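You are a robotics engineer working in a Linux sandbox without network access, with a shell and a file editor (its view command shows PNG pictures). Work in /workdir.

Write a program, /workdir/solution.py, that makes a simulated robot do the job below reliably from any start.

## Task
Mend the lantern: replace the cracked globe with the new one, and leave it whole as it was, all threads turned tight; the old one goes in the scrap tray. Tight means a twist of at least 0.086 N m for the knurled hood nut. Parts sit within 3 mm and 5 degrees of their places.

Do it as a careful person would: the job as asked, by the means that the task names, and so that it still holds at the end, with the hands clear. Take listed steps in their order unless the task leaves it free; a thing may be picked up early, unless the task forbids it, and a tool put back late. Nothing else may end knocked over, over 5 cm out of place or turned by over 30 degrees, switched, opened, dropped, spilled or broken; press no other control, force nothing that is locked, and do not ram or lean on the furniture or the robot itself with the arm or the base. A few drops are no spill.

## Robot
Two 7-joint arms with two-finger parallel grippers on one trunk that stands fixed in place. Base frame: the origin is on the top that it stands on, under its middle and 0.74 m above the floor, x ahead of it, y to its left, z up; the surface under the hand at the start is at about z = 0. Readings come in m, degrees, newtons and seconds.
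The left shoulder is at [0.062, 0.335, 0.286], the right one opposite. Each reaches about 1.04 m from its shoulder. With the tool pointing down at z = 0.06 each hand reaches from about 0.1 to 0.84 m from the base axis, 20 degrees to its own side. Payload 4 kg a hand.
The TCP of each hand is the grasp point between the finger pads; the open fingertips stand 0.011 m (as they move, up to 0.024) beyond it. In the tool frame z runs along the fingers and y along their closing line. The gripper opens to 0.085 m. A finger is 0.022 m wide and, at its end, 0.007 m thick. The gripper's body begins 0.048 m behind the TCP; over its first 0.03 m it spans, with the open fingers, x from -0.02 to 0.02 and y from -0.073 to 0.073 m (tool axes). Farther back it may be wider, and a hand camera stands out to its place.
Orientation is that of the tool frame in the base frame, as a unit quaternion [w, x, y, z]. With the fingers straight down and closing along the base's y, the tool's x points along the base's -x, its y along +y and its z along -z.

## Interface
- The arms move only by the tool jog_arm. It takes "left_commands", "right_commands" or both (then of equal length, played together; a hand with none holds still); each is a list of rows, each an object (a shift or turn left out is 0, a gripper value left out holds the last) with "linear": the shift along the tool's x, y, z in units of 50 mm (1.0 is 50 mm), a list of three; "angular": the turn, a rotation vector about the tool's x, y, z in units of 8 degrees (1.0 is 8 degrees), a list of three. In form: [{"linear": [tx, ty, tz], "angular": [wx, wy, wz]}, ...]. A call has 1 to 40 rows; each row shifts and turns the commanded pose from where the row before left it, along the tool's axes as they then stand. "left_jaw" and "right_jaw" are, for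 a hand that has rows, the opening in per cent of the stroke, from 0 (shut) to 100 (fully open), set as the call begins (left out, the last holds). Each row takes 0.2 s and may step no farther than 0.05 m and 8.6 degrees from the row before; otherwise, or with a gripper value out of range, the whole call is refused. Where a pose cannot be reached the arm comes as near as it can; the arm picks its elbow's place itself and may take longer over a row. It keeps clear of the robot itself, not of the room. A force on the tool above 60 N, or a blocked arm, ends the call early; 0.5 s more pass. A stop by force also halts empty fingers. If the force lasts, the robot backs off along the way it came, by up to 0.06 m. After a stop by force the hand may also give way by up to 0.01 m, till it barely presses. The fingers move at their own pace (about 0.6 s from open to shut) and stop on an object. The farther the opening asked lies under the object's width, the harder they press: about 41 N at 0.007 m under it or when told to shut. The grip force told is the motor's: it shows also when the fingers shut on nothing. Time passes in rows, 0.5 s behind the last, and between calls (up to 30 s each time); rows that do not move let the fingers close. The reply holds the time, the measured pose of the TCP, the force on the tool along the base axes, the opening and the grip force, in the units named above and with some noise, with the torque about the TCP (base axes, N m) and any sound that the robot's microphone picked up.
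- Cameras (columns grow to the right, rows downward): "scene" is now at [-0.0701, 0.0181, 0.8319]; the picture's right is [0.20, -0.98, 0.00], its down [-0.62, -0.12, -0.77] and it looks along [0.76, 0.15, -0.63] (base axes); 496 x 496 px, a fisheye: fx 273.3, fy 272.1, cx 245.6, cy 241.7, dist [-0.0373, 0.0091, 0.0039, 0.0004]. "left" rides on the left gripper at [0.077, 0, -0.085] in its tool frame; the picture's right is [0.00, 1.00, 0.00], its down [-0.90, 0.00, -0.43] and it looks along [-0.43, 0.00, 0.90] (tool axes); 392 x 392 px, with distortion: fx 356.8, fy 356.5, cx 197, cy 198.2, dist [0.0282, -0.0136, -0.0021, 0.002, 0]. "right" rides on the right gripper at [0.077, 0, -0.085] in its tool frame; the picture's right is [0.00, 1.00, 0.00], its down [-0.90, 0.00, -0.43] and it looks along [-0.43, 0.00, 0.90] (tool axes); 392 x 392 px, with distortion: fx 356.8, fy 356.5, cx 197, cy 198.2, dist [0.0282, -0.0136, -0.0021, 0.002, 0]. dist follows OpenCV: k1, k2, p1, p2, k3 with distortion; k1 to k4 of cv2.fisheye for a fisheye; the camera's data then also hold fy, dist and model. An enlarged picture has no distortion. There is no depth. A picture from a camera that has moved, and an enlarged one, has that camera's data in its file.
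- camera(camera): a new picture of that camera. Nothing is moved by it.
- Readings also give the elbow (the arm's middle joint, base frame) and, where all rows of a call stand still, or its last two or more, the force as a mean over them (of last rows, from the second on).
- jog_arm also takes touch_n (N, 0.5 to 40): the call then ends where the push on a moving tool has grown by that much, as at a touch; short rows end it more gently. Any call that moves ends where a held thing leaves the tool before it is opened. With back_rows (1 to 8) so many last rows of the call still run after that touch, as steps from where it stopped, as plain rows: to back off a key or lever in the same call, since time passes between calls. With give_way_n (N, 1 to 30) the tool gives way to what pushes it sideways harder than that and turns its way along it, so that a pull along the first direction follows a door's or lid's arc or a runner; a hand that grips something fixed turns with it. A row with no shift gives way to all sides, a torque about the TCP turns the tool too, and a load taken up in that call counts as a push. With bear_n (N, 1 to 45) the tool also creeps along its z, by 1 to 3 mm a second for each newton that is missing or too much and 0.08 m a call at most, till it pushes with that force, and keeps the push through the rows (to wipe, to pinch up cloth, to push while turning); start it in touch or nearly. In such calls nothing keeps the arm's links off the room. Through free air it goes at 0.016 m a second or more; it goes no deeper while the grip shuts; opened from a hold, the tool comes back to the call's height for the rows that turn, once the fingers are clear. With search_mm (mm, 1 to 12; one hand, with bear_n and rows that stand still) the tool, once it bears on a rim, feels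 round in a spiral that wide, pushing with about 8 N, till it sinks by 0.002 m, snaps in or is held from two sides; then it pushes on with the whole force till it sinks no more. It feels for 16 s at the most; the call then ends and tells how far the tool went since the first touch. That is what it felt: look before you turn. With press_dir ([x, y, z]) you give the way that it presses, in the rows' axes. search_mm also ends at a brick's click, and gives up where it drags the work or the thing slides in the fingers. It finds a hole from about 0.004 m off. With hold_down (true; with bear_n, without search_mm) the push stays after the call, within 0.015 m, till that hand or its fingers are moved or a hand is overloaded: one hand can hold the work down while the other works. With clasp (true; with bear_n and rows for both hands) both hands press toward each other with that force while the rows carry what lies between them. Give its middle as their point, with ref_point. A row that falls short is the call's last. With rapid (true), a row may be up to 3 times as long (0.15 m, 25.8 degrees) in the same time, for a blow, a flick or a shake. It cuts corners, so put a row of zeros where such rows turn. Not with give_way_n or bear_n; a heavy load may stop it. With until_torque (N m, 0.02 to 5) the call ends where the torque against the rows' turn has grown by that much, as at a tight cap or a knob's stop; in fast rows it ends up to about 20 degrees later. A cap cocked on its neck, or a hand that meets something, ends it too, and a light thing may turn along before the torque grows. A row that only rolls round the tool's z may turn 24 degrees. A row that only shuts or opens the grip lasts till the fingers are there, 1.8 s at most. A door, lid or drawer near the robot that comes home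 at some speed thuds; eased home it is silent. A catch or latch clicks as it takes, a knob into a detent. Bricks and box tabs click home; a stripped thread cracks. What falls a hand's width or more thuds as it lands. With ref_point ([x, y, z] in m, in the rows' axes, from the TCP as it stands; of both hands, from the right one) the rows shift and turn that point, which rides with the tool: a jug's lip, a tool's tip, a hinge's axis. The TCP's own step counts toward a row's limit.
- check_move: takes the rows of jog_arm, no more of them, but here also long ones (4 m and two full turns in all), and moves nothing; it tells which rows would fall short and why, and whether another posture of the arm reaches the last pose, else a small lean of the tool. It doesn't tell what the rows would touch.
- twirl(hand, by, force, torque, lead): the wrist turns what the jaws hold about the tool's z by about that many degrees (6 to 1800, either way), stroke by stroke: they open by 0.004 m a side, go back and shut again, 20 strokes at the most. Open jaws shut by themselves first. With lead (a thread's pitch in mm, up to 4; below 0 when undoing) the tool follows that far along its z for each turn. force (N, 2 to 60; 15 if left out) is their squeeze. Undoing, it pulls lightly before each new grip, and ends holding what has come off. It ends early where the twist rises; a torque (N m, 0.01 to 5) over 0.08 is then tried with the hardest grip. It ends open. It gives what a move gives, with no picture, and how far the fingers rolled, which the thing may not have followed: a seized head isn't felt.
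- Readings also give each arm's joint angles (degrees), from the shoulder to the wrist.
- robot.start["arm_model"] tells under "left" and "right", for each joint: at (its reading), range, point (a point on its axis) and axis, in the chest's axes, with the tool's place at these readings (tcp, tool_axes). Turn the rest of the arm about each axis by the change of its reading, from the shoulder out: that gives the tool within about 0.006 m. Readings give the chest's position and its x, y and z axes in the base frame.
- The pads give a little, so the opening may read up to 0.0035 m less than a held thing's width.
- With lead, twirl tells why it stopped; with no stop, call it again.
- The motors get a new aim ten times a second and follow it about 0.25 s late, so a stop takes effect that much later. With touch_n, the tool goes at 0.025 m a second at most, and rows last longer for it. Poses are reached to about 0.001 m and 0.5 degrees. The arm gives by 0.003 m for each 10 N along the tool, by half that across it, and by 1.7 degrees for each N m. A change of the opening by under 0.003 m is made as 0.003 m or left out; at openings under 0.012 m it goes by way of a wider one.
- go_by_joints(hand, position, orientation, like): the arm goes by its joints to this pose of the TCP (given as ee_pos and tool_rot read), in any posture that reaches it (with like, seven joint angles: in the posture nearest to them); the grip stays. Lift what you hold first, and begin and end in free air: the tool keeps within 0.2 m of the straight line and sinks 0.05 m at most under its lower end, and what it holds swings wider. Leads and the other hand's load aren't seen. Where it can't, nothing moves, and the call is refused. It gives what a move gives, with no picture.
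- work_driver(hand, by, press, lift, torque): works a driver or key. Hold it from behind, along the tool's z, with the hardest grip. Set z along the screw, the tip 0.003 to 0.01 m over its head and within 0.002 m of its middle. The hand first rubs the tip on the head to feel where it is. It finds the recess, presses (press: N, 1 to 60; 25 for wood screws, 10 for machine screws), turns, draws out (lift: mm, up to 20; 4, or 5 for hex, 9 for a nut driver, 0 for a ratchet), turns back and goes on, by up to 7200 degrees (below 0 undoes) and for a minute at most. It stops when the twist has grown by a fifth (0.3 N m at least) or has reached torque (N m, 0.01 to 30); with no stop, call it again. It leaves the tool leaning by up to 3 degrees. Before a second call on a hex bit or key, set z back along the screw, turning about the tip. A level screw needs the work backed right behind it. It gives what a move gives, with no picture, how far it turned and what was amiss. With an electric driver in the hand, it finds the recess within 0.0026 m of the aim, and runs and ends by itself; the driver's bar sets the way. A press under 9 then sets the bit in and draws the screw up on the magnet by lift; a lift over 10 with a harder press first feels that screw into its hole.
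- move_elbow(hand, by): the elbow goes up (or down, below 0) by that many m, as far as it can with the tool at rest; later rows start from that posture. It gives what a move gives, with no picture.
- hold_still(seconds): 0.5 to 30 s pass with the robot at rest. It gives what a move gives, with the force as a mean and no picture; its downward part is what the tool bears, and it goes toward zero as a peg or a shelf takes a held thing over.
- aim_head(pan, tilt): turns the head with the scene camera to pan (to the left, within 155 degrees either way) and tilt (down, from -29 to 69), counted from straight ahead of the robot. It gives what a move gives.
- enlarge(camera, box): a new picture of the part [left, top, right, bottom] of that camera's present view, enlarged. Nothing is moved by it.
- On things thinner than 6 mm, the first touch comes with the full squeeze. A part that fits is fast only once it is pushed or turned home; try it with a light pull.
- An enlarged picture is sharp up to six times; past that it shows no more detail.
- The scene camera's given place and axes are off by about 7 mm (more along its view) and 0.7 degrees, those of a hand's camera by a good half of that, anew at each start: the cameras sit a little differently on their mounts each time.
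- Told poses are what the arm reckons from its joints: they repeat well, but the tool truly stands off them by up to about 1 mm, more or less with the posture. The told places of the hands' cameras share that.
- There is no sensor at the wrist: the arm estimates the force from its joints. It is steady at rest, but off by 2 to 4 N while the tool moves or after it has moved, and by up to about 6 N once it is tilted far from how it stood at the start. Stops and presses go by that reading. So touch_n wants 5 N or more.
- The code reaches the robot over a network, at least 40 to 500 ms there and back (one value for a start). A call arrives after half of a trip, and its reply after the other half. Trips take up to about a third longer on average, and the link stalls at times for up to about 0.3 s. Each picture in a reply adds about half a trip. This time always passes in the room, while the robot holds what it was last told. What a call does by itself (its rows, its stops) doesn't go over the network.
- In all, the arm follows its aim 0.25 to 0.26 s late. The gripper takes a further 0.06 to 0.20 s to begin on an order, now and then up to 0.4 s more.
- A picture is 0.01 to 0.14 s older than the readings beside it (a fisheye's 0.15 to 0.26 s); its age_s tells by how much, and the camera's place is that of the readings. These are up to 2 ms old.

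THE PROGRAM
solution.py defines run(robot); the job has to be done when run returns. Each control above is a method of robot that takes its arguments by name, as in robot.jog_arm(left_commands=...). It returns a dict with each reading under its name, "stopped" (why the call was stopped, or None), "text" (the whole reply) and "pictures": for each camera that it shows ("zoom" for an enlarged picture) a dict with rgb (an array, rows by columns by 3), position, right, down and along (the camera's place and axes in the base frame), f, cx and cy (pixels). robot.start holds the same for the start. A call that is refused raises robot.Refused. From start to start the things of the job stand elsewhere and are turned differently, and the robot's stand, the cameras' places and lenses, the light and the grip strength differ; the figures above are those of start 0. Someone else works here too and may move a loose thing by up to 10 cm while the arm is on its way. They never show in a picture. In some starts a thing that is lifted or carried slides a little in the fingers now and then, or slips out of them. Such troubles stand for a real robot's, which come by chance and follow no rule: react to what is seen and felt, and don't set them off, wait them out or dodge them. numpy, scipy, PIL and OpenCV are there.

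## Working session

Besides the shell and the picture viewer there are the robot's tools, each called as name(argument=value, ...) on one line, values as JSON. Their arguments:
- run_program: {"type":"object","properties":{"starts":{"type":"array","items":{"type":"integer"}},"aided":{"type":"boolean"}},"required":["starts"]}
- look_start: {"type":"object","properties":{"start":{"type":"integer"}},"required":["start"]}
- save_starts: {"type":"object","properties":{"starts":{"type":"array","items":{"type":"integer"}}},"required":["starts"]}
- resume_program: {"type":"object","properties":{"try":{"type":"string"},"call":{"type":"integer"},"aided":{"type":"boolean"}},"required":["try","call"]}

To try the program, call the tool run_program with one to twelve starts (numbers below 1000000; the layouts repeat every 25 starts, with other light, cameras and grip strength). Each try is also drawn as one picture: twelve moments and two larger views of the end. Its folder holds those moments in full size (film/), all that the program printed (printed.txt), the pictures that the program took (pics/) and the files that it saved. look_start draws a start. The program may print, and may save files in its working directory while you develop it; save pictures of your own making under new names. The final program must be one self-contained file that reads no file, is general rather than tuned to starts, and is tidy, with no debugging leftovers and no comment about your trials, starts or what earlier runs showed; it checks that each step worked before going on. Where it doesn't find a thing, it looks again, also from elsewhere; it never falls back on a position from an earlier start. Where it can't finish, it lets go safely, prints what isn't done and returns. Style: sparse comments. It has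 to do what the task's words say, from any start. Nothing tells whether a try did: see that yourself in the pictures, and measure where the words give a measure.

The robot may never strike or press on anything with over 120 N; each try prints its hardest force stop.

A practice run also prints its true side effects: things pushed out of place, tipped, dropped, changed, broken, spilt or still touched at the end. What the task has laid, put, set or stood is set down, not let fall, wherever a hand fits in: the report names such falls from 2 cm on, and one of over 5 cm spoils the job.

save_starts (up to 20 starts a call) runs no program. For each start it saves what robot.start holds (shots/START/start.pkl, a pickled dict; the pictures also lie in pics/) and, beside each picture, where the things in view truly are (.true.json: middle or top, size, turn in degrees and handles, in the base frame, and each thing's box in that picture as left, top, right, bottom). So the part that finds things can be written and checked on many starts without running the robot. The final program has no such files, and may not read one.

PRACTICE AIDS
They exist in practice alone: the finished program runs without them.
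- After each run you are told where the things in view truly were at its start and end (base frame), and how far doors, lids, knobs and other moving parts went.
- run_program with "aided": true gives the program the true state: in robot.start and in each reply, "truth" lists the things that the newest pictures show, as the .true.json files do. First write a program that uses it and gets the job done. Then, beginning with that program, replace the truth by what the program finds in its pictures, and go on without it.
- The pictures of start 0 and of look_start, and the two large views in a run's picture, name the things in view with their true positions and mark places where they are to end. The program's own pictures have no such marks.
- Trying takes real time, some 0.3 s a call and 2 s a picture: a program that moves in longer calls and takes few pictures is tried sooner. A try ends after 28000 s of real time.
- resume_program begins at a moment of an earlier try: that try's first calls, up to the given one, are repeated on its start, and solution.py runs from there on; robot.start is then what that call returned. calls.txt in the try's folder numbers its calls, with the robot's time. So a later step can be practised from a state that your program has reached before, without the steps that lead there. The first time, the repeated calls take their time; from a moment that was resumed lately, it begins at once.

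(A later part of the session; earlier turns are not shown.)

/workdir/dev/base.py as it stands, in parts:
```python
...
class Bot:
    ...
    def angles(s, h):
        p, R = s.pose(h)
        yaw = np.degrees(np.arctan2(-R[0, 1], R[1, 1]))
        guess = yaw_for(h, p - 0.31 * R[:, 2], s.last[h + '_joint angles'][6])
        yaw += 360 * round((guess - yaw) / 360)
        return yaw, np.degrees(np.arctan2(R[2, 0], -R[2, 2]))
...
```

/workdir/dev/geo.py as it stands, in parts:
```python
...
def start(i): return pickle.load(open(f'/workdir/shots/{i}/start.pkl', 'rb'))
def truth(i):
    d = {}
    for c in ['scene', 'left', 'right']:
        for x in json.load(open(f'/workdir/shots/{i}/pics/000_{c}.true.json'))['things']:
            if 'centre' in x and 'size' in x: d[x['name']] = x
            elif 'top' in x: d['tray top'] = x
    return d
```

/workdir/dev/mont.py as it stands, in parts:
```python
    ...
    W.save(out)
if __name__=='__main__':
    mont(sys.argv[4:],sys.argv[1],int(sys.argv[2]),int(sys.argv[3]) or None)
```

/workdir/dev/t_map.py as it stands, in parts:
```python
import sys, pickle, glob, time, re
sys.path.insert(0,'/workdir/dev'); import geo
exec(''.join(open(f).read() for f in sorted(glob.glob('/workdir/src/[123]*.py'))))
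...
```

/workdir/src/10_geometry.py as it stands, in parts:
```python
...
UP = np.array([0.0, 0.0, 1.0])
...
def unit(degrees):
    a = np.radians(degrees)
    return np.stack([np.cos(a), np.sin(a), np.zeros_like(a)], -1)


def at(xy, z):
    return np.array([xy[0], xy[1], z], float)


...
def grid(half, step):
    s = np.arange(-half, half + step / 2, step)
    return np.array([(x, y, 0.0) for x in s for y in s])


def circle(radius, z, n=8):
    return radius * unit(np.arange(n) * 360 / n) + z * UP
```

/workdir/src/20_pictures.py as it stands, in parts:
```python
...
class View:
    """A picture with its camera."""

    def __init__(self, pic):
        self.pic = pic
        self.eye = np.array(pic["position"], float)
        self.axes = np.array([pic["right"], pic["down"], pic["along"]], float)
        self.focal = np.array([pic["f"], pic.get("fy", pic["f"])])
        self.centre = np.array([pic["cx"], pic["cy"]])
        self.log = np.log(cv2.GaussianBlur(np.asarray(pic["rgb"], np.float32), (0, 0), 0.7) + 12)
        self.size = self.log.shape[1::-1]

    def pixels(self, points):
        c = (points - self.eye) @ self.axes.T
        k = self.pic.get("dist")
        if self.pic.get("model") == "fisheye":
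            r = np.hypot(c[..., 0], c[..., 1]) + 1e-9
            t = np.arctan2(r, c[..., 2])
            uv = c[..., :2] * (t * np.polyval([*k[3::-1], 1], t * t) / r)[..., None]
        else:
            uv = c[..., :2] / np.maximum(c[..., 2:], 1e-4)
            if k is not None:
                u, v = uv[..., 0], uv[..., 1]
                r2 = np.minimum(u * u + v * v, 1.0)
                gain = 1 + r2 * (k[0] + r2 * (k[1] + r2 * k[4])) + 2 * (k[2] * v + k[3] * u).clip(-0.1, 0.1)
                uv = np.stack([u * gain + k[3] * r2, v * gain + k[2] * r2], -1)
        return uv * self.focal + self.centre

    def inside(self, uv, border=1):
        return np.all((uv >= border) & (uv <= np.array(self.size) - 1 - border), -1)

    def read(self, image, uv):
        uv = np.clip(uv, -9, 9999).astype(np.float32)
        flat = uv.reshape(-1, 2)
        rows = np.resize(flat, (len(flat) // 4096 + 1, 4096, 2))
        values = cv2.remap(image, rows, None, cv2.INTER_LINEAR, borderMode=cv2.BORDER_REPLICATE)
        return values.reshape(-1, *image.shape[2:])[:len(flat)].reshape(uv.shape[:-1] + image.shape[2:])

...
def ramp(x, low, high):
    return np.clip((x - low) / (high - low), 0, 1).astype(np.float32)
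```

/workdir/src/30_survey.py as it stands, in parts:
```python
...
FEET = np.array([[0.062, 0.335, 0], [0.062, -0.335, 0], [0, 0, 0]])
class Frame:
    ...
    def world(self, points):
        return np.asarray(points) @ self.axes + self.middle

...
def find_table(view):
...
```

View /workdir/pics/m.png

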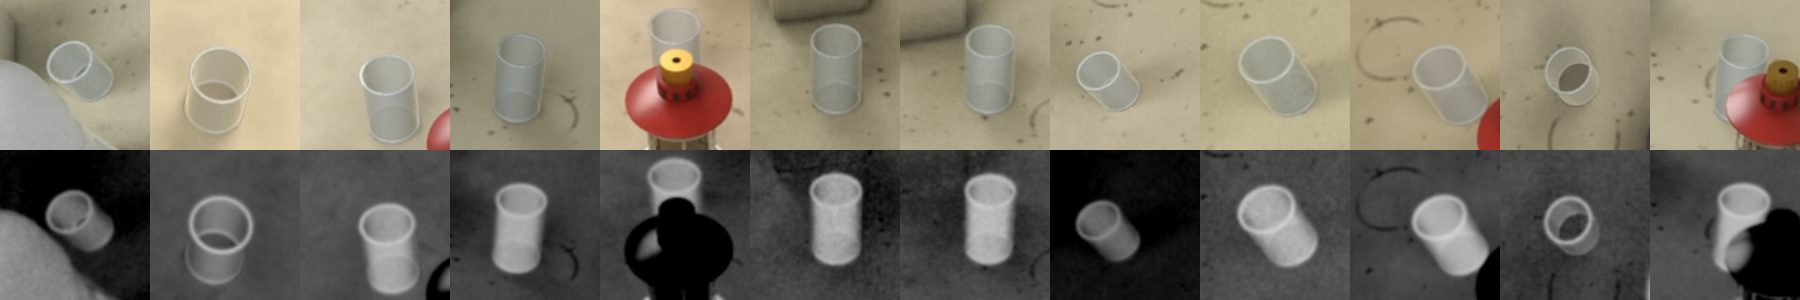

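```bash
cd /workdir; cat > src/35_rings.py <<'EOF'
# ---------------------------------------------------------------- round things, by their edges

NEAR, FAR, ALL = (-75, 75), (95, 265), (0, 352)


class Ring:
    """A level circular edge; across it, going inward, the channel grows by at least step (any colour if None)."""

    def __init__(self, radius, height, channel, step, arc=ALL, count=40):
        self.radius, self.height, self.channel, self.step = radius, height, channel, step
        self.angles = np.linspace(*arc, count)

    def spokes(self, view, places):
        toward = view.eye - places
        return unit(np.degrees(np.arctan2(toward[..., 1:2], toward[..., 0:1])) + self.angles)

    def strength(self, inner, outer):
        change = inner - outer
        return (np.linalg.norm(change, axis=-1) if self.channel is None else self.channel(change)) / self.step


def ring_scores(view, rings, places, width):
    """How well the rings show if their thing stands at each of the places."""
    scores = []
    for chunk in np.array_split(places, len(places) // 4000 + 1):
        found = []
        for ring in rings:
            spokes = ring.spokes(view, chunk)
            middles = (chunk + ring.height * UP)[:, None]
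            inner, outer = (view.pixels(middles + (ring.radius + d) * spokes) for d in (-width, width))
            strength = ring.strength(view.read(view.log, inner), view.read(view.log, outer))
            found.append(np.tanh(strength / 2) * view.inside(outer))
        scores.append(np.hstack(found).mean(1))
    return np.concatenate(scores)


def trace(view, rings, place, tilt, reach):
    """The edges nearest the rings: their points on the thing, the pixels found, the normals and weights."""
    rows = []
    for ring in rings:
        spokes = ring.spokes(view, place)
        own = ring.radius * spokes + ring.height * UP
        uv, along, out = (view.pixels(place + tilt.apply(own + d)) for d in (0, 1e-4 * np.cross(UP, spokes), 1e-4 * spokes))
        normal = (along - uv)[:, ::-1] * [1, -1]
        normal *= (np.sign((normal * (out - uv)).sum(1)) / np.linalg.norm(normal, axis=1))[:, None]
        scale = np.linalg.norm(along - uv, axis=1).mean() / 1e-4
        span = max(2.0, reach * scale)
        offsets = np.arange(-span, span + 0.01, 0.25)
        line = uv[:, None] + offsets[:, None] * normal[:, None]
        blur = np.clip(0.0005 * scale, 1.0, 2.0) * normal[:, None]
        strength = ring.strength(view.read(view.log, line - blur), view.read(view.log, line + blur))
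        peak = (strength * (1 - 0.3 * (offsets / span) ** 2)).argmax(1)
        best = strength[np.arange(len(uv)), peak]
        weight = ramp(best, 0.25, 1) * (peak > 0) * (peak < len(offsets) - 1) * view.inside(uv, 3)
        rows.append((own, line[np.arange(len(uv)), peak], normal / scale, weight))
    return [np.concatenate(column) for column in zip(*rows)]


def edge_gaps(view, edges, place, tilt):
    own, found, normal, _ = edges
    return ((view.pixels(place + tilt.apply(own)) - found) * normal).sum(1)


def fit_rings(view, rings, place, free="xy"):
    """Refines a thing's place; gives it with the thing's axis and the share of its edges that are seen."""
    count = {"xy": 2, "xyz": 3, "pose": 5}[free]
    guess = np.zeros(count)

    def pose(x):
        x = np.r_[x, np.zeros(5 - count)]
        return place + 0.001 * x[:3], Rotation.from_rotvec([x[3], x[4], 0], degrees=True)

    for reach in (0.002, 0.0012, 0.0008):
        edges = trace(view, rings, *pose(guess), reach)
        guess = least_squares(lambda x: np.r_[edges[3] * edge_gaps(view, edges, *pose(x)) * 1000, 0.02 * x],
                              guess, loss="cauchy", f_scale=0.25, max_nfev=20).x
    found, tilt = pose(guess)
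    close = max(0.0005, 0.7 * np.linalg.norm(found - view.eye) / view.focal[0])
    return found, tilt.apply(UP), np.mean(edges[3] * (np.abs(edge_gaps(view, edges, found, tilt)) < close))


def find_rings(view, rings, places, width=0.0012, free="xy", tries=3):
    """The best of the fits that begin at the likeliest places."""
    scores = ring_scores(view, rings, places, width)
    fits = []
    for _ in range(tries):
        place = places[scores.argmax()]
        scores[np.linalg.norm(places - place, axis=1) < 0.006] = -1
        fits.append(fit_rings(view, rings, place, free))
    return max(fits, key=lambda fit: fit[2])


def calibrate(views, rings, place):
    """The thing's place and the camera's error on its mount, from views all round the thing."""
    level = Rotation.identity()
    places = [find_rings(view, rings, place + grid(0.012, 0.002), 0.002, tries=1)[0] for view in views]
    guess = np.r_[np.mean(places, 0)[:2] * 1000, np.zeros(6)]
    for reach in (0.0025, 0.0012, 0.0008):
        edges = [trace(view, rings, p, level, reach) for view, p in zip(views, places)]

        def misfit(x):
            gaps = [e[3] * edge_gaps(view.remount(x[2:]), e, at(x / 1000, 0), level) for view, e in zip(views, edges)]
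            return np.r_[np.concatenate(gaps) * 1000, x[2:] * np.repeat([0.1, 1.0], 3)]

        guess = least_squares(misfit, guess, loss="soft_l1", f_scale=0.2).x
        spread = np.percentile(np.abs(misfit(guess)), 80) / 1000
        places = [at(guess / 1000, 0)] * len(views)
    return places[0], guess[2:], spread


EOF
python3 - <<'EOF'
s=open('/workdir/src/20_pictures.py').read()
s=s.replace('''    def __init__(self, pic):
        self.pic = pic
        self.eye = np.array(pic["position"], float)
        self.axes = np.array([pic["right"], pic["down"], pic["along"]], float)
''','''    def __init__(self, pic, error=np.zeros(6)):
        self.pic = pic
        self.remount(error)
''').replace('''    def pixels(self''','''    def remount(self, error):
        """Corrects the told camera by a shift (mm) and a turn (degrees) in its own axes."""
        axes = np.array([self.pic[name] for name in ("right", "down", "along")], float)
        self.eye = self.pic["position"] + 0.001 * error[:3] @ axes
        self.axes = Rotation.from_rotvec(error[3:], degrees=True).as_matrix() @ axes
        return self

    def pixels(self''')
open('/workdir/src/20_pictures.py','w').write(s)
EOF
cat > src/37_parts.py <<'EOF'
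BASE = [Ring(0.056, 0.0, darkness, 0.4, NEAR)]
BRIM = [Ring(0.0435, 0.001, redness, 0.25)]
HOOD = BRIM + [Ring(0.0038, 0.027, darkness, 0.25, count=14)]
NUT = [Ring(0.0135, 0.013, brassiness, 0.12, FAR, 20), Ring(0.0135, 0.0, brassiness, 0.12, (-60, 60), 12),
       Ring(0.0034, 0.013, darkness, 0.2, count=16)]
GUARD = [Ring(0.0305, 0.068, None, 0.12), Ring(0.0195, 0.068, None, 0.12, count=30)]
GLASS = [Ring(0.0255, 0.065, blueness, 0.025), Ring(0.023, 0.065, blueness, -0.015)]
SOOTY = [Ring(0.0255, 0.065, None, 0.1), Ring(0.023, 0.065, None, 0.1)]


def raised(rings, by):
    return [Ring(r.radius, r.height + by, r.channel, r.step, r.angles[[0, -1]], len(r.angles)) for r in rings]


WHOLE = BASE + raised(BRIM, 0.142) + raised(NUT[::2], 0.168)


EOF
cat > dev/lib.py <<'EOF'
import sys, pickle, glob, time, re
sys.path.insert(0,'/workdir/dev'); import geo
exec(''.join(open(f).read() for f in sorted(glob.glob('/workdir/src/[1234]*.py'))))
from PIL import Image
np.set_printoptions(suppress=True, linewidth=170)
def draw(view, rings, place, axis=UP, im=None):
    im=view.pic['rgb'].copy() if im is None else im
    tilt=Rotation.from_rotvec(np.cross(UP,axis))
    for r in rings:
        for u in view.pixels(place+tilt.apply(r.radius*r.spokes(view,place)+r.height*UP)):
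            cv2.circle(im,tuple((u*8).round().astype(int)),7,(0,255,255) ,-1,cv2.LINE_AA,3)
    return im
def sheet(ims, cols, size=300, out='/workdir/pics/m.png'):
    ims=[cv2.resize(i,(size,size),interpolation=cv2.INTER_AREA) for i in ims]
    while len(ims)%cols: ims.append(ims[0]*0)
    Image.fromarray(np.vstack([np.hstack(ims[i:i+cols]) for i in range(0,len(ims),cols)])).save(out)
def ringbias(view, rings, place):
    o=[]
    for r in rings:
        e=trace(view,[r],place,Rotation.identity(),0.0015); g=-edge_gaps(view,e,place,Rotation.identity())
        k=e[3]>0.5; o.append('%+.2f(%.1f)'%(np.median(g[k])*1000 if k.any() else 9, k.mean()))
    return ' '.join(o)
EOF
cat > dev/t_cal.py <<'EOF'
exec(open('/workdir/dev/lib.py').read())
S=[s for s in pickle.load(open('runs/008_start0/shots.pkl','rb')) if s['tag']=='cal']
vs=[View(s['pic']) for s in S]; t0=time.time()
print(S[0]['pic']['position'], S[0]['pic']['right'])
p,err,spread=calibrate(vs,WHOLE,np.array([0.41,0.035,0]))
print(p.round(4),err.round(2),spread,time.time()-t0)
for v in vs:
    f=fit_rings(v,WHOLE,p); print(((f[0]-p)*1000).round(2),round(f[2],2),ringbias(v,WHOLE,p))
ims=[]
S=pickle.load(open('runs/011_start0/shots.pkl','rb'))+pickle.load(open('dev/shots013.pkl','rb'))
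M={'nut':(NUT,'nut',.0065),'hood':(HOOD,'lantern hood',.0135),'guard':(GUARD,'guard',.034),'old':(SOOTY,'cracked',.0325),'new':(GLASS,'new',.0325),'bare':(BASE,'burner',.0885)}
for s in S:
    rings,name,hh=M[s['tag'].split()[0]]; v=View(s['pic'],err)
    t=[t for t in s['truth'] if name in t['name'] and 'centre' in t]
    if not t: continue
    P=np.array(t[0]['centre'])-hh*UP; t0=time.time()
    f,ax,q=find_rings(v,rings,P+grid(0.02,0.0015)); dt=time.time()-t0
    f2,ax2,q2=fit_rings(v,rings,f,'xyz'); f3,ax3,q3=fit_rings(v,rings,f,'pose')
    print('%-16s'%s['tag'],((f-P)*1000).round(1),round(q,2),'|',((f2-P)*1000).round(1),round(q2,2),'|',np.degrees(ax3[:2]).round(1),ringbias(v,rings,f),round(dt,2))
    ims.append(draw(v,rings,f))
sheet(ims,7,260)
EOF
python3 dev/t_cal.py
```

```text
[0.3309 0.0127 0.3344] [-0.3258  0.9455  0.002 ]
[0.4031 0.0381 0.    ] [ 2.72  1.47 -4.07  0.03  0.34  0.14] 0.00040945596661403694 0.2237541675567627
[-0.01  0.07  0.  ] 0.59 +0.15(0.6) -0.35(0.8) -0.53(1.0) -0.08(0.8)
[ 0.04 -0.29  0.  ] 0.44 +0.42(0.5) -0.28(0.9) -0.46(1.0) -0.24(1.0)
[-0.07  0.02  0.  ] 0.66 -0.15(0.6) -0.14(0.7) -0.23(1.0) -0.18(0.8)
[-0.03  0.03  0.  ] 0.51 +0.25(0.6) +0.14(0.8) -0.28(1.0) -0.20(0.9)
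nut held         [-1.   0.6  0. ] 0.37 | [-2.8  4.1 -5.6] 0.99 | [-0.7  0.8] -0.76(1.0) -0.71(1.0) -0.12(1.0) 0.06
nut parked       [-1.1 -0.3  0. ] 0.33 | [ -3.7   4.9 -13.1] 1.0 | [-0.3  0.6] -1.03(1.0) -1.00(1.0) -0.15(1.0) 0.07
hood on          [-2.   1.6  0. ] 0.8 | [-2.   2.  -1.1] 0.78 | [ 0.8 -2. ] -0.21(1.0) +0.60(0.4) 0.06
hood held        [-1.8  1.2  0. ] 0.62 | [-1.8  1.   0.7] 0.64 | [ 1.3 -1.9] +0.12(0.8) -0.13(1.0) 0.06
hood parked      [-0.9  1.2  0. ] 0.54 | [-1.8  2.  -2.2] 0.8 | [ 0.8 -1.7] -0.27(1.0) -0.12(1.0) 0.06
guard on         [-0.8  0.   0. ] 0.91 | [-0.6 -0.4  1.2] 0.87 | [-0.1  0.4] +0.32(1.0) -0.21(1.0) 0.08
guard held       [-0.5  0.1  0. ] 0.91 | [-0.2 -0.6  1.1] 0.96 | [ 0.7 -0.4] +0.42(1.0) +0.13(1.0) 0.06
guard parked     [-1.7 -0.3  0. ] 0.91 | [-1.2 -1.3  2. ] 0.89 | [ 0.2 -2.2] +0.35(1.0) -0.08(1.0) 0.07
old on           [ 0.2 -1.6  0. ] 0.63 | [ 0.6 -1.4  1.6] 0.61 | [6.2 2.9] -0.13(0.8) +0.18(0.9) 0.09
old held         [-2.2 -0.7  0. ] 0.57 | [-2.4  2.1 -3. ] 0.96 | [ 0.4 -0.3] -0.29(0.9) +0.22(0.9) 0.07
old in tray      [-2.5  0.   0. ] 0.65 | [-2.2 -0.1  1.5] 0.66 | [5.6 4.5] -0.08(0.8) +0.18(0.9) 0.07
bare             [-0.5 -0.2  0. ] 0.42 | [-0.7  0.1  7.4] 0.5 | [-0.5  1.8] +0.22(0.5) 0.04
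bare             [ 0.1 -1.6  0. ] 0.22 | [-0.7 -0.1  7.7] 0.28 | [0.3 1.3] +0.02(0.2) 0.05
bare             [-20. -20.   0.] 0.0 | [-20. -20.   0.] 0.0 | [0. 0.] +9.00(0.0) 0.02
new              [-1.4 -0.8  0. ] 0.4 | [-1.5  2.3 -6.7] 0.94 | [ 0.2 -1. ] -0.14(0.7) -0.60(0.6) 0.06
new held         [-20. -14.   0.] 0.0 | [-20. -14.   0.] 0.0 | [0. 0.] +9.00(0.0) +9.00(0.0) 0.03
new globe table  [-1.1  0.1  0. ] 0.38 | [ 1.7  0.1 -5.6] 0.88 | [-0.5 -0.4] -0.22(0.8) -0.56(0.6) 0.07
new globe over   [-0.6 -0.3  0. ] 0.48 | [ 0.5  0.7 -1.7] 0.65 | [-0.7 -0. ] -0.26(1.0) -1.09(0.8) 0.06
new globe set    [-2.5 -0.5  0. ] 0.42 | [ 2.   1.4 -9.1] 0.63 | [2.7 1.9] +0.17(0.7) -0.36(0.5) 0.08
guard table      [-0.9 -0.3  0. ] 0.88 | [-1.3 -0.5  1.2] 0.84 | [ 0.  -0.1] +0.26(1.0) -0.39(1.0) 0.07
guard over       [-0.5 -0.2  0. ] 0.91 | [-0.9 -0.5  0.9] 0.78 | [-0.1 -0.4] +0.33(0.9) -0.07(0.9) 0.07
guard set        [-0.5 -0.3  0. ] 0.83 | [-0.5 -0.3 -0.2] 0.79 | [0.1 0.2] -0.01(1.0) -0.36(1.0) 0.06
hood table       [0.  0.7 0. ] 0.65 | [ 0.9  0.9 -1.6] 0.8 | [-1.8 -0.9] -0.31(1.0) -0.12(1.0) 0.06
hood over        [1.3 0.5 0. ] 0.64 | [1.2 0.5 0.5] 0.59 | [-2.2 -1. ] +0.07(0.8) -0.33(0.6) 0.06
hood set         [-0.1  0.6  0. ] 0.63 | [ 0.5  1.2 -2.2] 0.81 | [-1.7 -1.1] -0.27(1.0) -0.10(0.4) 0.05
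nut table        [-2.6 -0.6  0. ] 0.38 | [  4.8   2.4 -14.6] 1.0 | [0.6 0.1] -0.14(0.9) -1.18(0.1) -0.56(1.0) 0.06
nut over         [-0.4 -0.3  0. ] 0.56 | [ 3.1  1.4 -6.4] 0.99 | [2.  1.5] -1.16(1.0) -0.34(1.0) -0.07(1.0) 0.06
```

```bash
cd /workdir; cat > dev/t_prof.py <<'EOF'
exec(open('/workdir/dev/lib.py').read())
S=[s for s in pickle.load(open('runs/008_start0/shots.pkl','rb')) if s['tag']=='cal']
err=np.array([2.72,1.47,-4.07,0.03,0.34,0.14]); p=np.array([0.4035,0.038,0])
for s in S:
    v=View(s['pic'],err)
    r=Ring(0.056,0,darkness,0.4,(-100,100),21)
    e=trace(v,[r],p,Rotation.identity(),0.004); print((-edge_gaps(v,e,p,Rotation.identity())*1000*np.where(e[3]>0.5,1,np.nan)).round(1))
for s in S:
    v=View(s['pic'],err)
    r=Ring(0.0435,0.143,redness,0.25,(-180,160),18)
    e=trace(v,[r],p,Rotation.identity(),0.003); print((-edge_gaps(v,e,p,Rotation.identity())*1000*np.where(e[3]>0.5,1,np.nan)).round(1))
sheet([draw(View(s['pic'],err),WHOLE,p) for s in S[:3]],3,520)
EOF
python3 dev/t_prof.py
```

```text
[ nan  1.5  1.4  1.   0.6  0.5  0.4  nan  nan  nan  nan  nan  nan  nan -0.   0.1  0.2  0.5  0.9  1.   nan]
[ 2.   1.6  1.2  1.3  0.9  0.5  0.3  nan  nan  nan  nan  nan  nan  nan -0.2 -0.1  0.2  0.3  0.9  0.9  1.3]
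[ 1.8  1.3  0.6  0.4  0.1 -0.4 -0.6 -0.8  nan  nan  nan  nan  nan  nan -0.8 -0.4 -0.1  0.1  0.7  1.1  1.6]
[ 1.5  0.8  0.9  0.2 -0.  -0.2 -0.3  nan  nan  nan  nan  nan  nan  nan  0.1  0.4  0.9  0.9  1.5  2.   2.1]
[ 0.5  0.5  0.2 -0.  -0.3 -0.5 -0.7 -1.2 -1.4 -1.2 -0.9 -1.4 -1.5 -1.1 -0.8 -0.3 -0.   0.2]
[ 1.2  1.1  0.9  0.7  0.2 -0.5 -0.9 -0.9 -1.3 -1.8 -2.1 -1.8 -1.6 -1.2 -0.4  0.1  0.5  0.9]
[ 0.7  0.8  0.6  0.  -0.2 -1.1 -1.8 -2.2 -2.4 -2.4 -2.3 -2.  -1.7 -1.   nan  0.   0.6  0.8]
[ 1.1  0.9  0.5  0.  -0.6 -1.1 -1.6 -1.9 -2.  -1.8 -1.4 -1.4 -1.  -0.4  0.2  0.7  0.9  1. ]
```

View /workdir/pics/m.png

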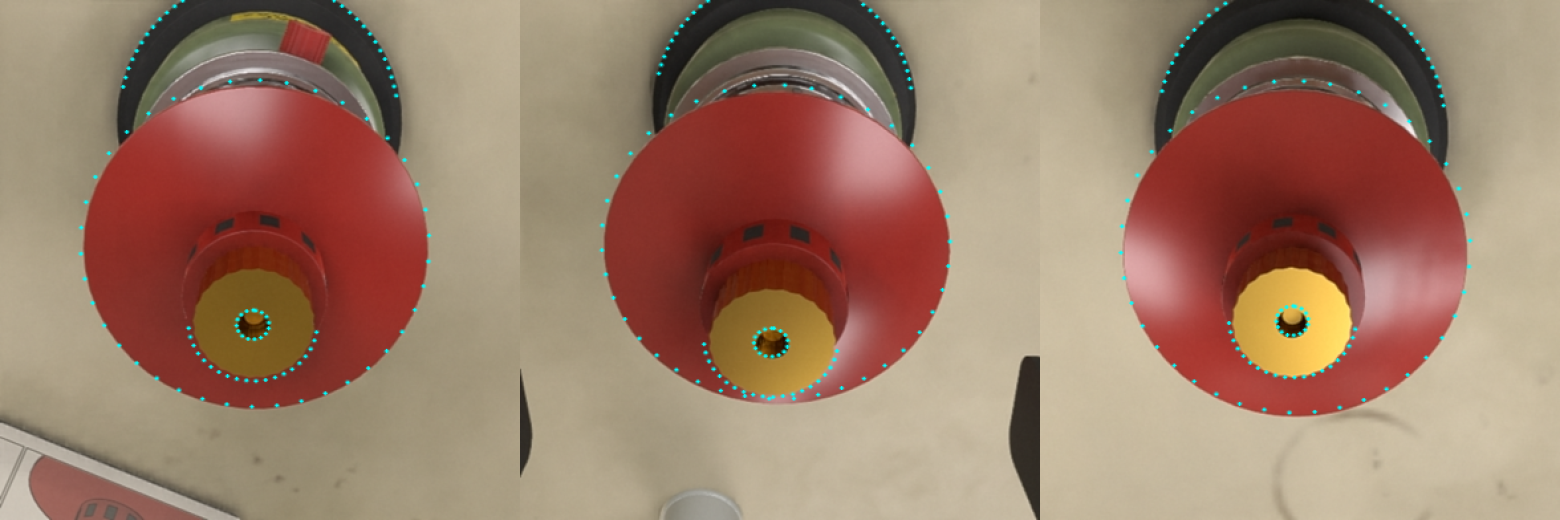

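```bash
cd /workdir; cat > src/37_parts.py <<'EOF'
def raised(rings, by):
    return [Ring(r.radius, r.height + by, r.channel, r.step, r.angles[[0, -1]], len(r.angles)) for r in rings]


BASE = [Ring(0.0565, 0.003, darkness, 0.4, (-80, 80))]
BRIM = [Ring(0.043, 0.003, redness, 0.25, (-80, 80), 20), Ring(0.043, 0.004, redness, 0.25, FAR, 20)]
HOOD = BRIM + [Ring(0.0037, 0.0265, darkness, 0.25, count=14)]
NUT = [Ring(0.0126, 0.013, brassiness, 0.12, FAR, 20), Ring(0.0033, 0.013, darkness, 0.2, count=16),
       Ring(0.0126, 0.0, brassiness, 0.12, (-60, 60), 10)]
GUARD = [Ring(0.0308, 0.068, None, 0.12), Ring(0.0194, 0.068, None, 0.12, count=30)]
GLASS = [Ring(0.0252, 0.064, blueness, 0.025), Ring(0.0225, 0.064, blueness, -0.015)]
SOOTY = [Ring(0.0252, 0.064, None, 0.1), Ring(0.023, 0.064, None, 0.1)]
ROD = [Ring(0.003, 0.176, brassiness, 0.12, (70, 290), 16)]
WHOLE = BASE + raised(BRIM, 0.142) + raised(NUT[:2], 0.168)


EOF
cat > dev/bundle.py <<'EOF'
exec(open('/workdir/dev/lib.py').read())
from scipy.sparse import lil_matrix
def bundle(obs, ncam, err0):
    """obs: (cam, pic, key, P truth bottom, [(ring, dz)]); shots with the same key share a place"""
    rings=list({id(r):r for o in obs for r,_ in o[4]}.values()); ri={id(r):i for i,r in enumerate(rings)}
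    keys=list({o[2]:o[3] for o in obs}.items()); ki={k:i for i,(k,_) in enumerate(keys)}
    n0=6*ncam; n1=n0+2*len(rings); x=np.zeros(n1+3*len(keys)); x[:n0]=np.ravel(err0)
    views=[View(o[1]) for o in obs]; I=Rotation.identity()
    def get(x,o,r,dz):
        d=x[n0+2*ri[id(r)]:][:2]/1000
        return Ring(r.radius+d[0],r.height+d[1]+dz,r.channel,r.step,r.angles[[0,-1]],len(r.angles)), o[3]+x[n1+3*ki[o[2]]:][:3]/1000
    for v,o in zip(views,obs):
        v.remount(x[6*o[0]:][:6]); f=find_rings(v,[get(x,o,r,dz)[0] for r,dz in o[4]],o[3]+grid(0.003,0.001),tries=1)[0]
        x[n1+3*ki[o[2]]:][:2]=(f-o[3])[:2]*1000
    for reach in (0.002,0.0012,0.001):
        E=[]
        for v,o in zip(views,obs):
            v.remount(x[6*o[0]:][:6])
            for r,dz in o[4]:
                rr,P=get(x,o,r,dz); E.append((v,o,r,dz,rr.spokes(v,P),trace(v,[rr],P,I,reach)))
        def res(x):
            out=[]
            for v,o in zip(views,obs): v.remount(x[6*o[0]:][:6])
            for v,o,r,dz,sp,e in E:
                rr,P=get(x,o,r,dz); out.append(e[3]*edge_gaps(v,(rr.radius*sp+rr.height*UP,*e[1:]),P,I)*1000)
            return np.r_[np.concatenate(out), x[:n0]*np.tile(np.repeat([.1,1.],3),ncam), x[n0:n1]*0.2, x[n1:]*np.tile([.7,.7,1.],len(keys))]
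        m=sum(len(e[5][0]) for e in E); S=lil_matrix((m+len(x),len(x))); k=0
        for v,o,r,dz,sp,e in E:
            c=list(range(6*o[0],6*o[0]+6))+[n0+2*ri[id(r)]+j for j in (0,1)]+[n1+3*ki[o[2]]+j for j in range(3)]
            S[k:k+len(sp),c]=1; k+=len(sp)
        S[m:,:]=np.eye(len(x))
        x=least_squares(res,x,loss='soft_l1',f_scale=0.2,jac_sparsity=S,max_nfev=40,tr_options=dict(atol=1e-10,btol=1e-10)).x
    print('cam',x[:n0].reshape(-1,6).round(2))
    names={id(r):f'{n}[{i}]' for n in ('BASE','HOOD','NUT','GUARD','GLASS','SOOTY','ROD') for i,r in enumerate(globals()[n])}
    rs=res(x); k=0; per={}
    for v,o,r,dz,sp,e in E: per.setdefault(id(r),[]).append(np.c_[rs[k:k+len(sp)],e[3]]); k+=len(sp)
    for r in rings:
        d=x[n0+2*ri[id(r)]:][:2]; a=np.concatenate(per[id(r)])
        print(names[id(r)],'r %.2f z %.2f'%(r.radius*1000+d[0],r.height*1000+d[1]),'mad %.2f seen %.2f'%(np.median(abs(a[a[:,1]>.5,0])),a[:,1].mean()))
    d=x[n1:].reshape(-1,3); print('place - truth: mean',d.mean(0).round(2),'sd',d.std(0).round(2),'max',abs(d).max(0).round(2))
if __name__=='__main__':
    obs=[]; L=np.array([0.404,0.038,0]); w=lambda rs,dz=0:[(r,dz) for r in rs]
    for s in pickle.load(open('runs/008_start0/shots.pkl','rb')):
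        if s['tag']=='cal': obs.append((0,s['pic'],'L',L,w(BASE)+w(BRIM,.142)+w(NUT[:2],.168)))
    M={'nut':(NUT,'nut',.0065),'hood':(HOOD,'lantern hood',.0135),'guard':(GUARD,'guard',.034),'old':(SOOTY,'cracked',.0325),'new':(GLASS,'new',.0325)}
    for i,s in enumerate(pickle.load(open('runs/011_start0/shots.pkl','rb'))+pickle.load(open('dev/shots013.pkl','rb'))):
        if s['tag'].endswith((' set',' on','bare')): obs.append((0,s['pic'],'L',L,w(BASE)+(w(ROD) if s['tag'].startswith('hood') else [])))
        if s['tag'] in ('bare','new held'): continue
        rings,name,hh=M[s['tag'].split()[0]]
        t=[t for t in s['truth'] if name in t['name'] and 'centre' in t]
        if t: obs.append((0,s['pic'],i,np.array(t[0]['centre'])-hh*UP,w(rings)))
    bundle(obs,1,[2.72,1.47,-4.07,0.03,0.34,0.14])
EOF
time python3 dev/bundle.py
```

```text
cam [[ 1.55  2.21 -2.64 -0.25 -0.03  0.87]]
BASE[0] r 56.23 z 4.91 mad 0.12 seen 0.56
HOOD[0] r 42.08 z 3.11 mad 0.11 seen 0.99
HOOD[1] r 41.88 z 4.22 mad 0.05 seen 0.90
NUT[0] r 12.48 z 13.57 mad 0.13 seen 1.00
NUT[1] r 3.20 z 13.77 mad 0.08 seen 0.94
NUT[2] r 11.96 z -0.20 mad 0.09 seen 0.99
ROD[0] r 3.50 z 174.39 mad 0.10 seen 1.00
HOOD[2] r 3.79 z 26.40 mad 0.06 seen 0.91
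GUARD[0] r 30.53 z 67.65 mad 0.12 seen 1.00
GUARD[1] r 19.21 z 67.08 mad 0.19 seen 0.96
SOOTY[0] r 24.36 z 63.94 mad 0.11 seen 0.95
SOOTY[1] r 22.71 z 66.57 mad 0.25 seen 0.90
GLASS[0] r 24.70 z 63.71 mad 0.04 seen 0.95
GLASS[1] r 21.56 z 63.36 mad 0.10 seen 0.96
place - truth: mean [-0.85 -0.17 -0.04] sd [0.37 0.32 0.62] max [1.5  0.89 2.3 ]
real	0m3.523s
user	0m3.382s
sys	0m0.135s
```

```bash
cd /workdir; cat > src/37_parts.py <<'EOF'
def raised(rings, by):
    return [Ring(r.radius, r.height + by, r.channel, r.step, r.angles[[0, -1]], len(r.angles)) for r in rings]


BASE = [Ring(0.0562, 0.005, darkness, 0.4, (-80, 80))]
BRIM = [Ring(0.042, 0.003, redness, 0.25, (-80, 80), 20), Ring(0.042, 0.0042, redness, 0.25, FAR, 20)]
HOOD = BRIM + [Ring(0.0038, 0.0264, darkness, 0.25, count=14)]
NUT = [Ring(0.0125, 0.0135, brassiness, 0.12, FAR, 20), Ring(0.0032, 0.0136, darkness, 0.2, count=16),
       Ring(0.012, 0.0, brassiness, 0.12, (-60, 60), 10)]
GUARD = [Ring(0.0305, 0.0676, None, 0.12), Ring(0.0192, 0.0672, None, 0.12, count=30)]
GLASS = [Ring(0.0247, 0.0637, blueness, 0.025), Ring(0.0216, 0.0635, blueness, -0.015)]
SOOTY = [Ring(0.0244, 0.064, None, 0.1), Ring(0.0225, 0.0655, None, 0.1)]
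ROD = [Ring(0.0035, 0.1744, brassiness, 0.12, (70, 290), 16)]
WHOLE = BASE + raised(BRIM, 0.142) + raised(NUT[:2], 0.168)


EOF
cat > dev/t_globe.py <<'EOF'
exec(open('/workdir/dev/lib.py').read())
for f in sorted(glob.glob('runs/016_start*/survey.pkl')):
    d=pickle.load(open(f,'rb')); s=int(re.search(r'start(\d+)',f).group(1)); P=np.array(geo.truth(s%25)['new globe']['centre'])*[1,1,0]
    _,T=find_table(View(d['pics'][0])); t0=time.time(); out=[]
    for (u,w),pic in zip(itertools.product((-0.42,0,0.42),(-0.2,0.2)),d['pics'][1:]):
        v=View(pic); places=T.world(grid(0.22,0.003)+[u,w,0])
        sc=ring_scores(v,GLASS,places,0.0016)
        for k in range(3):
            p=places[sc.argmax()]; m=sc.max(); sc[np.linalg.norm(places-p,axis=1)<0.04]=-1
            q=fit_rings(v,GLASS,p); out.append((np.linalg.norm(p-P)<0.04,m,q[2]))
    out=np.array(out); t=out[out[:,0]>0]; n=out[out[:,0]==0]
    print(s,'true',t[:,1:].max(0).round(2) if len(t) else None,'false',n[:,1:].max(0).round(2),round(time.time()-t0,1))
EOF
python3 dev/t_globe.py
```

```text
101 true [0.62 0.72] false [0.27 0.39] 3.0
102 true [0.61 0.94] false [0.27 0.32] 2.9
103 true [0.57 0.54] false [0.29 0.37] 2.9
107 true [0.49 0.5 ] false [0.34 0.36] 3.3
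108 true [0.48 0.62] false [0.25 0.32] 3.1
110 true [0.44 0.58] false [0.33 0.41] 3.1
112 true [0.39 0.38] false [0.31 0.35] 3.0
113 true [0.59 0.62] false [0.41 0.28] 3.1
116 true [0.51 0.7 ] false [0.31 0.41] 3.0
118 true [0.45 0.45] false [0.26 0.34] 3.1
121 true [0.85 0.86] false [0.28 0.39] 3.0
122 true [0.47 0.56] false [0.28 0.33] 3.0
```

```bash
cd /workdir; cat src/[123]*.py > solution.py; cat >> solution.py <<'EOF'
import pickle
def tool(turn, lean=0):
    return Rotation.from_euler('ZY', [turn, -lean], degrees=True).as_matrix() @ np.diag([1., -1, -1])
def go(robot, h, p, turn, lean, like):
    q = Rotation.from_matrix(tool(turn, lean)).as_quat()
    return robot.go_by_joints(hand=h, position=list(p), orientation=list(q[[3, 0, 1, 2]]), like=like)
def run(robot):
    pics = []
    go(robot, 'right', [0.41, -0.26, 0.78], 12, 50, [12, -5, 0, 35, 0, 100, 0])
    for p, turn, lean, like in (([0.42, 0.3, 0.40], 30, -35, [0, 30, 0, 60, 0, 110, -30]), ([0.45, -0.02, 0.36], -10, -25, [40, 40, 0, 50, 0, 110, -30])):
        try:
            o = go(robot, 'left', p, turn, lean, like)
            print(np.round(o['left_joint angles']))
        except robot.Refused as e: print(e)
        pics.append(robot.camera(camera='left')['pictures']['left'])
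    pickle.dump(pics, open('mast.pkl', 'wb'))
    o = robot.check_move(left_commands=[{'linear': [-4, 0, 4]}, {'linear': [-3, 0, 2]}])
    print({k: v for k, v in o.items() if k != 'pictures'})
EOF
```

```text
(no output)
```

run_program(starts=[0], aided=true)

```text
start 0: the program ran to its end; ended at 9 s after 6 calls; force stops 0; side effects: none; picture: runs/017_start0/film.png
truly, at the start (base frame, m): lantern burner middle [0.404, 0.038, 0.089], turned -91.0 degrees; new globe middle [0.413, 0.283, 0.033], turned 56.0 degrees; globe guard middle [0.404, 0.038, 0.11], turned -91.0 degrees; lantern hood middle [0.404, 0.038, 0.155], turned -91.0 degrees; knurled hood nut middle [0.404, 0.038, 0.175], turned -91.0 degrees; cracked globe middle [0.404, 0.038, 0.109], turned -91.0 degrees; scrap tray top [0.36, -0.27, 0.004], turned -90.0 degrees; scrap tray middle [0.36, -0.27, 0.013], turned -90.0 degrees
truly, at the end (base frame, m): lantern burner middle [0.404, 0.038, 0.089], turned -91.0 degrees; new globe middle [0.413, 0.283, 0.033], turned 56.0 degrees; globe guard middle [0.404, 0.038, 0.11], turned -91.0 degrees; lantern hood middle [0.404, 0.038, 0.155], turned -91.0 degrees; knurled hood nut middle [0.404, 0.038, 0.175], turned -91.0 degrees; cracked globe middle [0.404, 0.038, 0.109], turned -91.0 degrees; scrap tray top [0.36, -0.27, 0.004], turned -90.0 degrees
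it found no way there; nothing moved
it found no way there; nothing moved
{'stopped': None, 'text': 'every row is in reach', 'every row is in reach': '', 'truth': [{'name': 'lantern burner', 'centre': [0.404, 0.038, 0.089], 'size': [0.112, 0.112, 0.177], 'yaw': -91.0, 'tilt': 0, 'foot_top_z': [0.0, 0.177]}, {'name': 'new globe', 'centre': [0.413, 0.283, 0.033], 'size': [0.051, 0.051, 0.065], 'yaw': 56.0, 'tilt': 0, 'foot_top_z': [0.0, 0.065]}, {'name': 'globe guard', 'centre': [0.404, 0.038, 0.11], 'size': [0.061, 0.061, 0.068], 'yaw': -91.0, 'tilt': 0, 'foot_top_z': [0.076, 0.145]}, {'name': 'lantern hood', 'centre': [0.404, 0.038, 0.155], 'size': [0.087, 0.087, 0.027], 'yaw': -91.0, 'tilt': 0, 'foot_top_z': [0.142, 0.169]}, {'name': 'knurled hood nut', 'centre': [0.404, 0.038, 0.175], 'size': [0.027, 0.027, 0.013], 'yaw': -91.0, 'tilt': 0, 'foot_top_z': [0.168, 0.181]}, {'name': 'cracked globe', 'centre': [0.404, 0.038, 0.109], 'size': [0.051, 0.051, 0.065], 'yaw': -91.0, 'tilt': 0, 'foot_top_z': [0.076, 0.141]}, {'name': 'scrap tray', 'top': [0.36, -0.27, 0.004], 'size': [0.136, 0.106], 'yaw': -90.0}]}
```

```bash
cd /workdir; python3 - <<'EOF'
s=open('solution.py').read()
s=s.replace("(([0.42, 0.3, 0.40], 30, -35, [0, 30, 0, 60, 0, 110, -30]), ([0.45, -0.02, 0.36], -10, -25, [40, 40, 0, 50, 0, 110, -30]))","(([0.28, 0.26, 0.3], 40, -35, [0, 15, 0, 100, 0, 80, -40]), ([0.3, 0.05, 0.33], 5, -25, [40, 25, 0, 80, 0, 90, -40]))")
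s=s.replace("print({k: v for k, v in o.items() if k != 'pictures'})","print(o['text'])")
open('solution.py','w').write(s)
EOF
```

```text
(no output)
```

run_program(starts=[0], aided=true)

```text
start 0: the program ran to its end; ended at 21 s after 6 calls; force stops 0; side effects: none; picture: runs/018_start0/film.png
truly, at the start (base frame, m): lantern burner middle [0.404, 0.038, 0.089], turned -91.0 degrees; new globe middle [0.413, 0.283, 0.033], turned 56.0 degrees; globe guard middle [0.404, 0.038, 0.11], turned -91.0 degrees; lantern hood middle [0.404, 0.038, 0.155], turned -91.0 degrees; knurled hood nut middle [0.404, 0.038, 0.175], turned -91.0 degrees; cracked globe middle [0.404, 0.038, 0.109], turned -91.0 degrees; scrap tray top [0.36, -0.27, 0.004], turned -90.0 degrees; scrap tray middle [0.36, -0.27, 0.013], turned -90.0 degrees
truly, at the end (base frame, m): lantern burner middle [0.404, 0.038, 0.089], turned -91.0 degrees; new globe middle [0.413, 0.283, 0.033], turned 56.0 degrees; globe guard middle [0.404, 0.038, 0.11], turned -91.0 degrees; lantern hood middle [0.404, 0.038, 0.155], turned -91.0 degrees; knurled hood nut middle [0.404, 0.038, 0.175], turned -91.0 degrees; cracked globe middle [0.404, 0.038, 0.109], turned -91.0 degrees; scrap tray top [0.36, -0.27, 0.004], turned -90.0 degrees
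truly, parts that move: starch caddy lid turns from 0 (shut) to 105 (open) degrees: -0 at the start, -0 to -0 on the way, -0 at the end
[-15.  11.  -9. 106. -17.  92. -30.]
[ 26.  22. -15.  81. -12.  95. -45.]
left hand would fall short: row 2 (row 2: the arm would meet the robot's body; short by 0.118 m and 0.0 degrees; no clear posture reaches the last pose from here; it does with the tool turned by [-14.0, -1.0, 6.0] degrees about the base axes)
```

```bash
cd /workdir; cat > dev/t_mast.py <<'EOF'
exec(open('/workdir/dev/lib.py').read())
ims=[]
pics=pickle.load(open(sorted(glob.glob('runs/*/mast.pkl'))[-1],'rb'))+[pickle.load(open('runs/012_start1/survey.pkl','rb'))['pics'][1]]
for p in pics:
    v=View(p); im=p['rgb'].copy()
    for c in FEET:
        for z in (0,0.1,0.2,0.3,0.4):
            for u in v.pixels(c+circle(0.05,z,24)):
                if abs(u).max()<2000: cv2.circle(im,tuple(u.round().astype(int)),1,(255,0,255) if z else (0,255,0),-1)
    ims.append(im)
sheet(ims,3,500)
EOF
python3 dev/t_mast.py
```

```text
(no output)
```

View /workdir/pics/m.png

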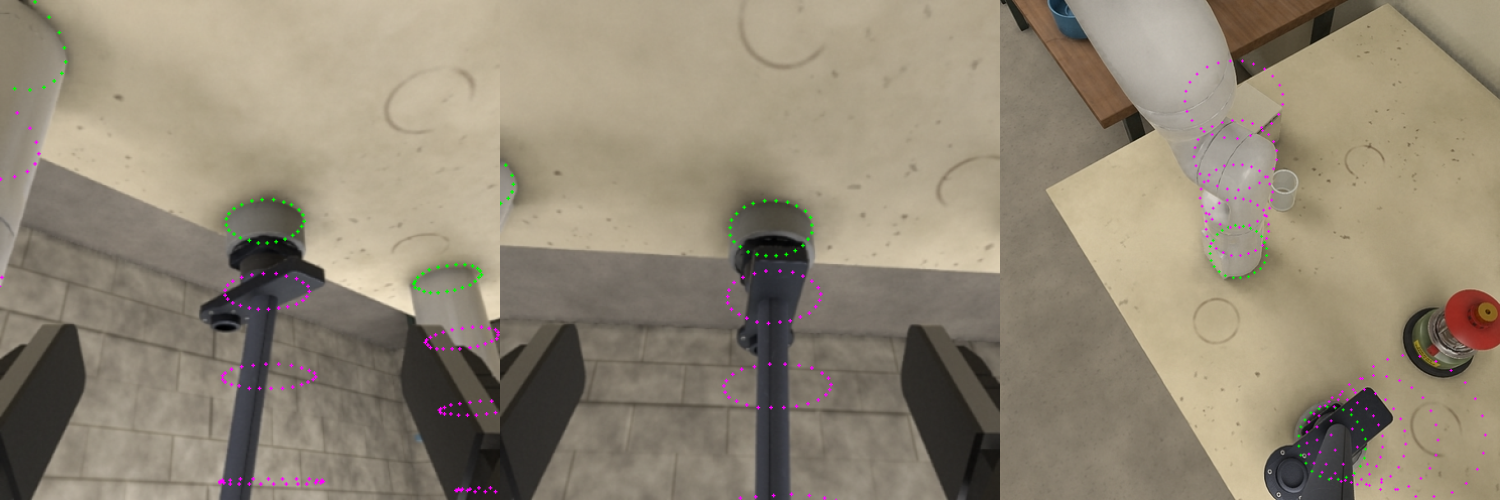

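```bash
cd /workdir; cat > dev/t_old.py <<'EOF'
exec(open('/workdir/dev/lib.py').read())
S=[s for s in pickle.load(open('runs/011_start0/shots.pkl','rb')) if s['tag'].startswith('old')]
sheet([s['pic']['rgb'] for s in S],3,392)
EOF
python3 dev/t_old.py
```

```text
(no output)
```

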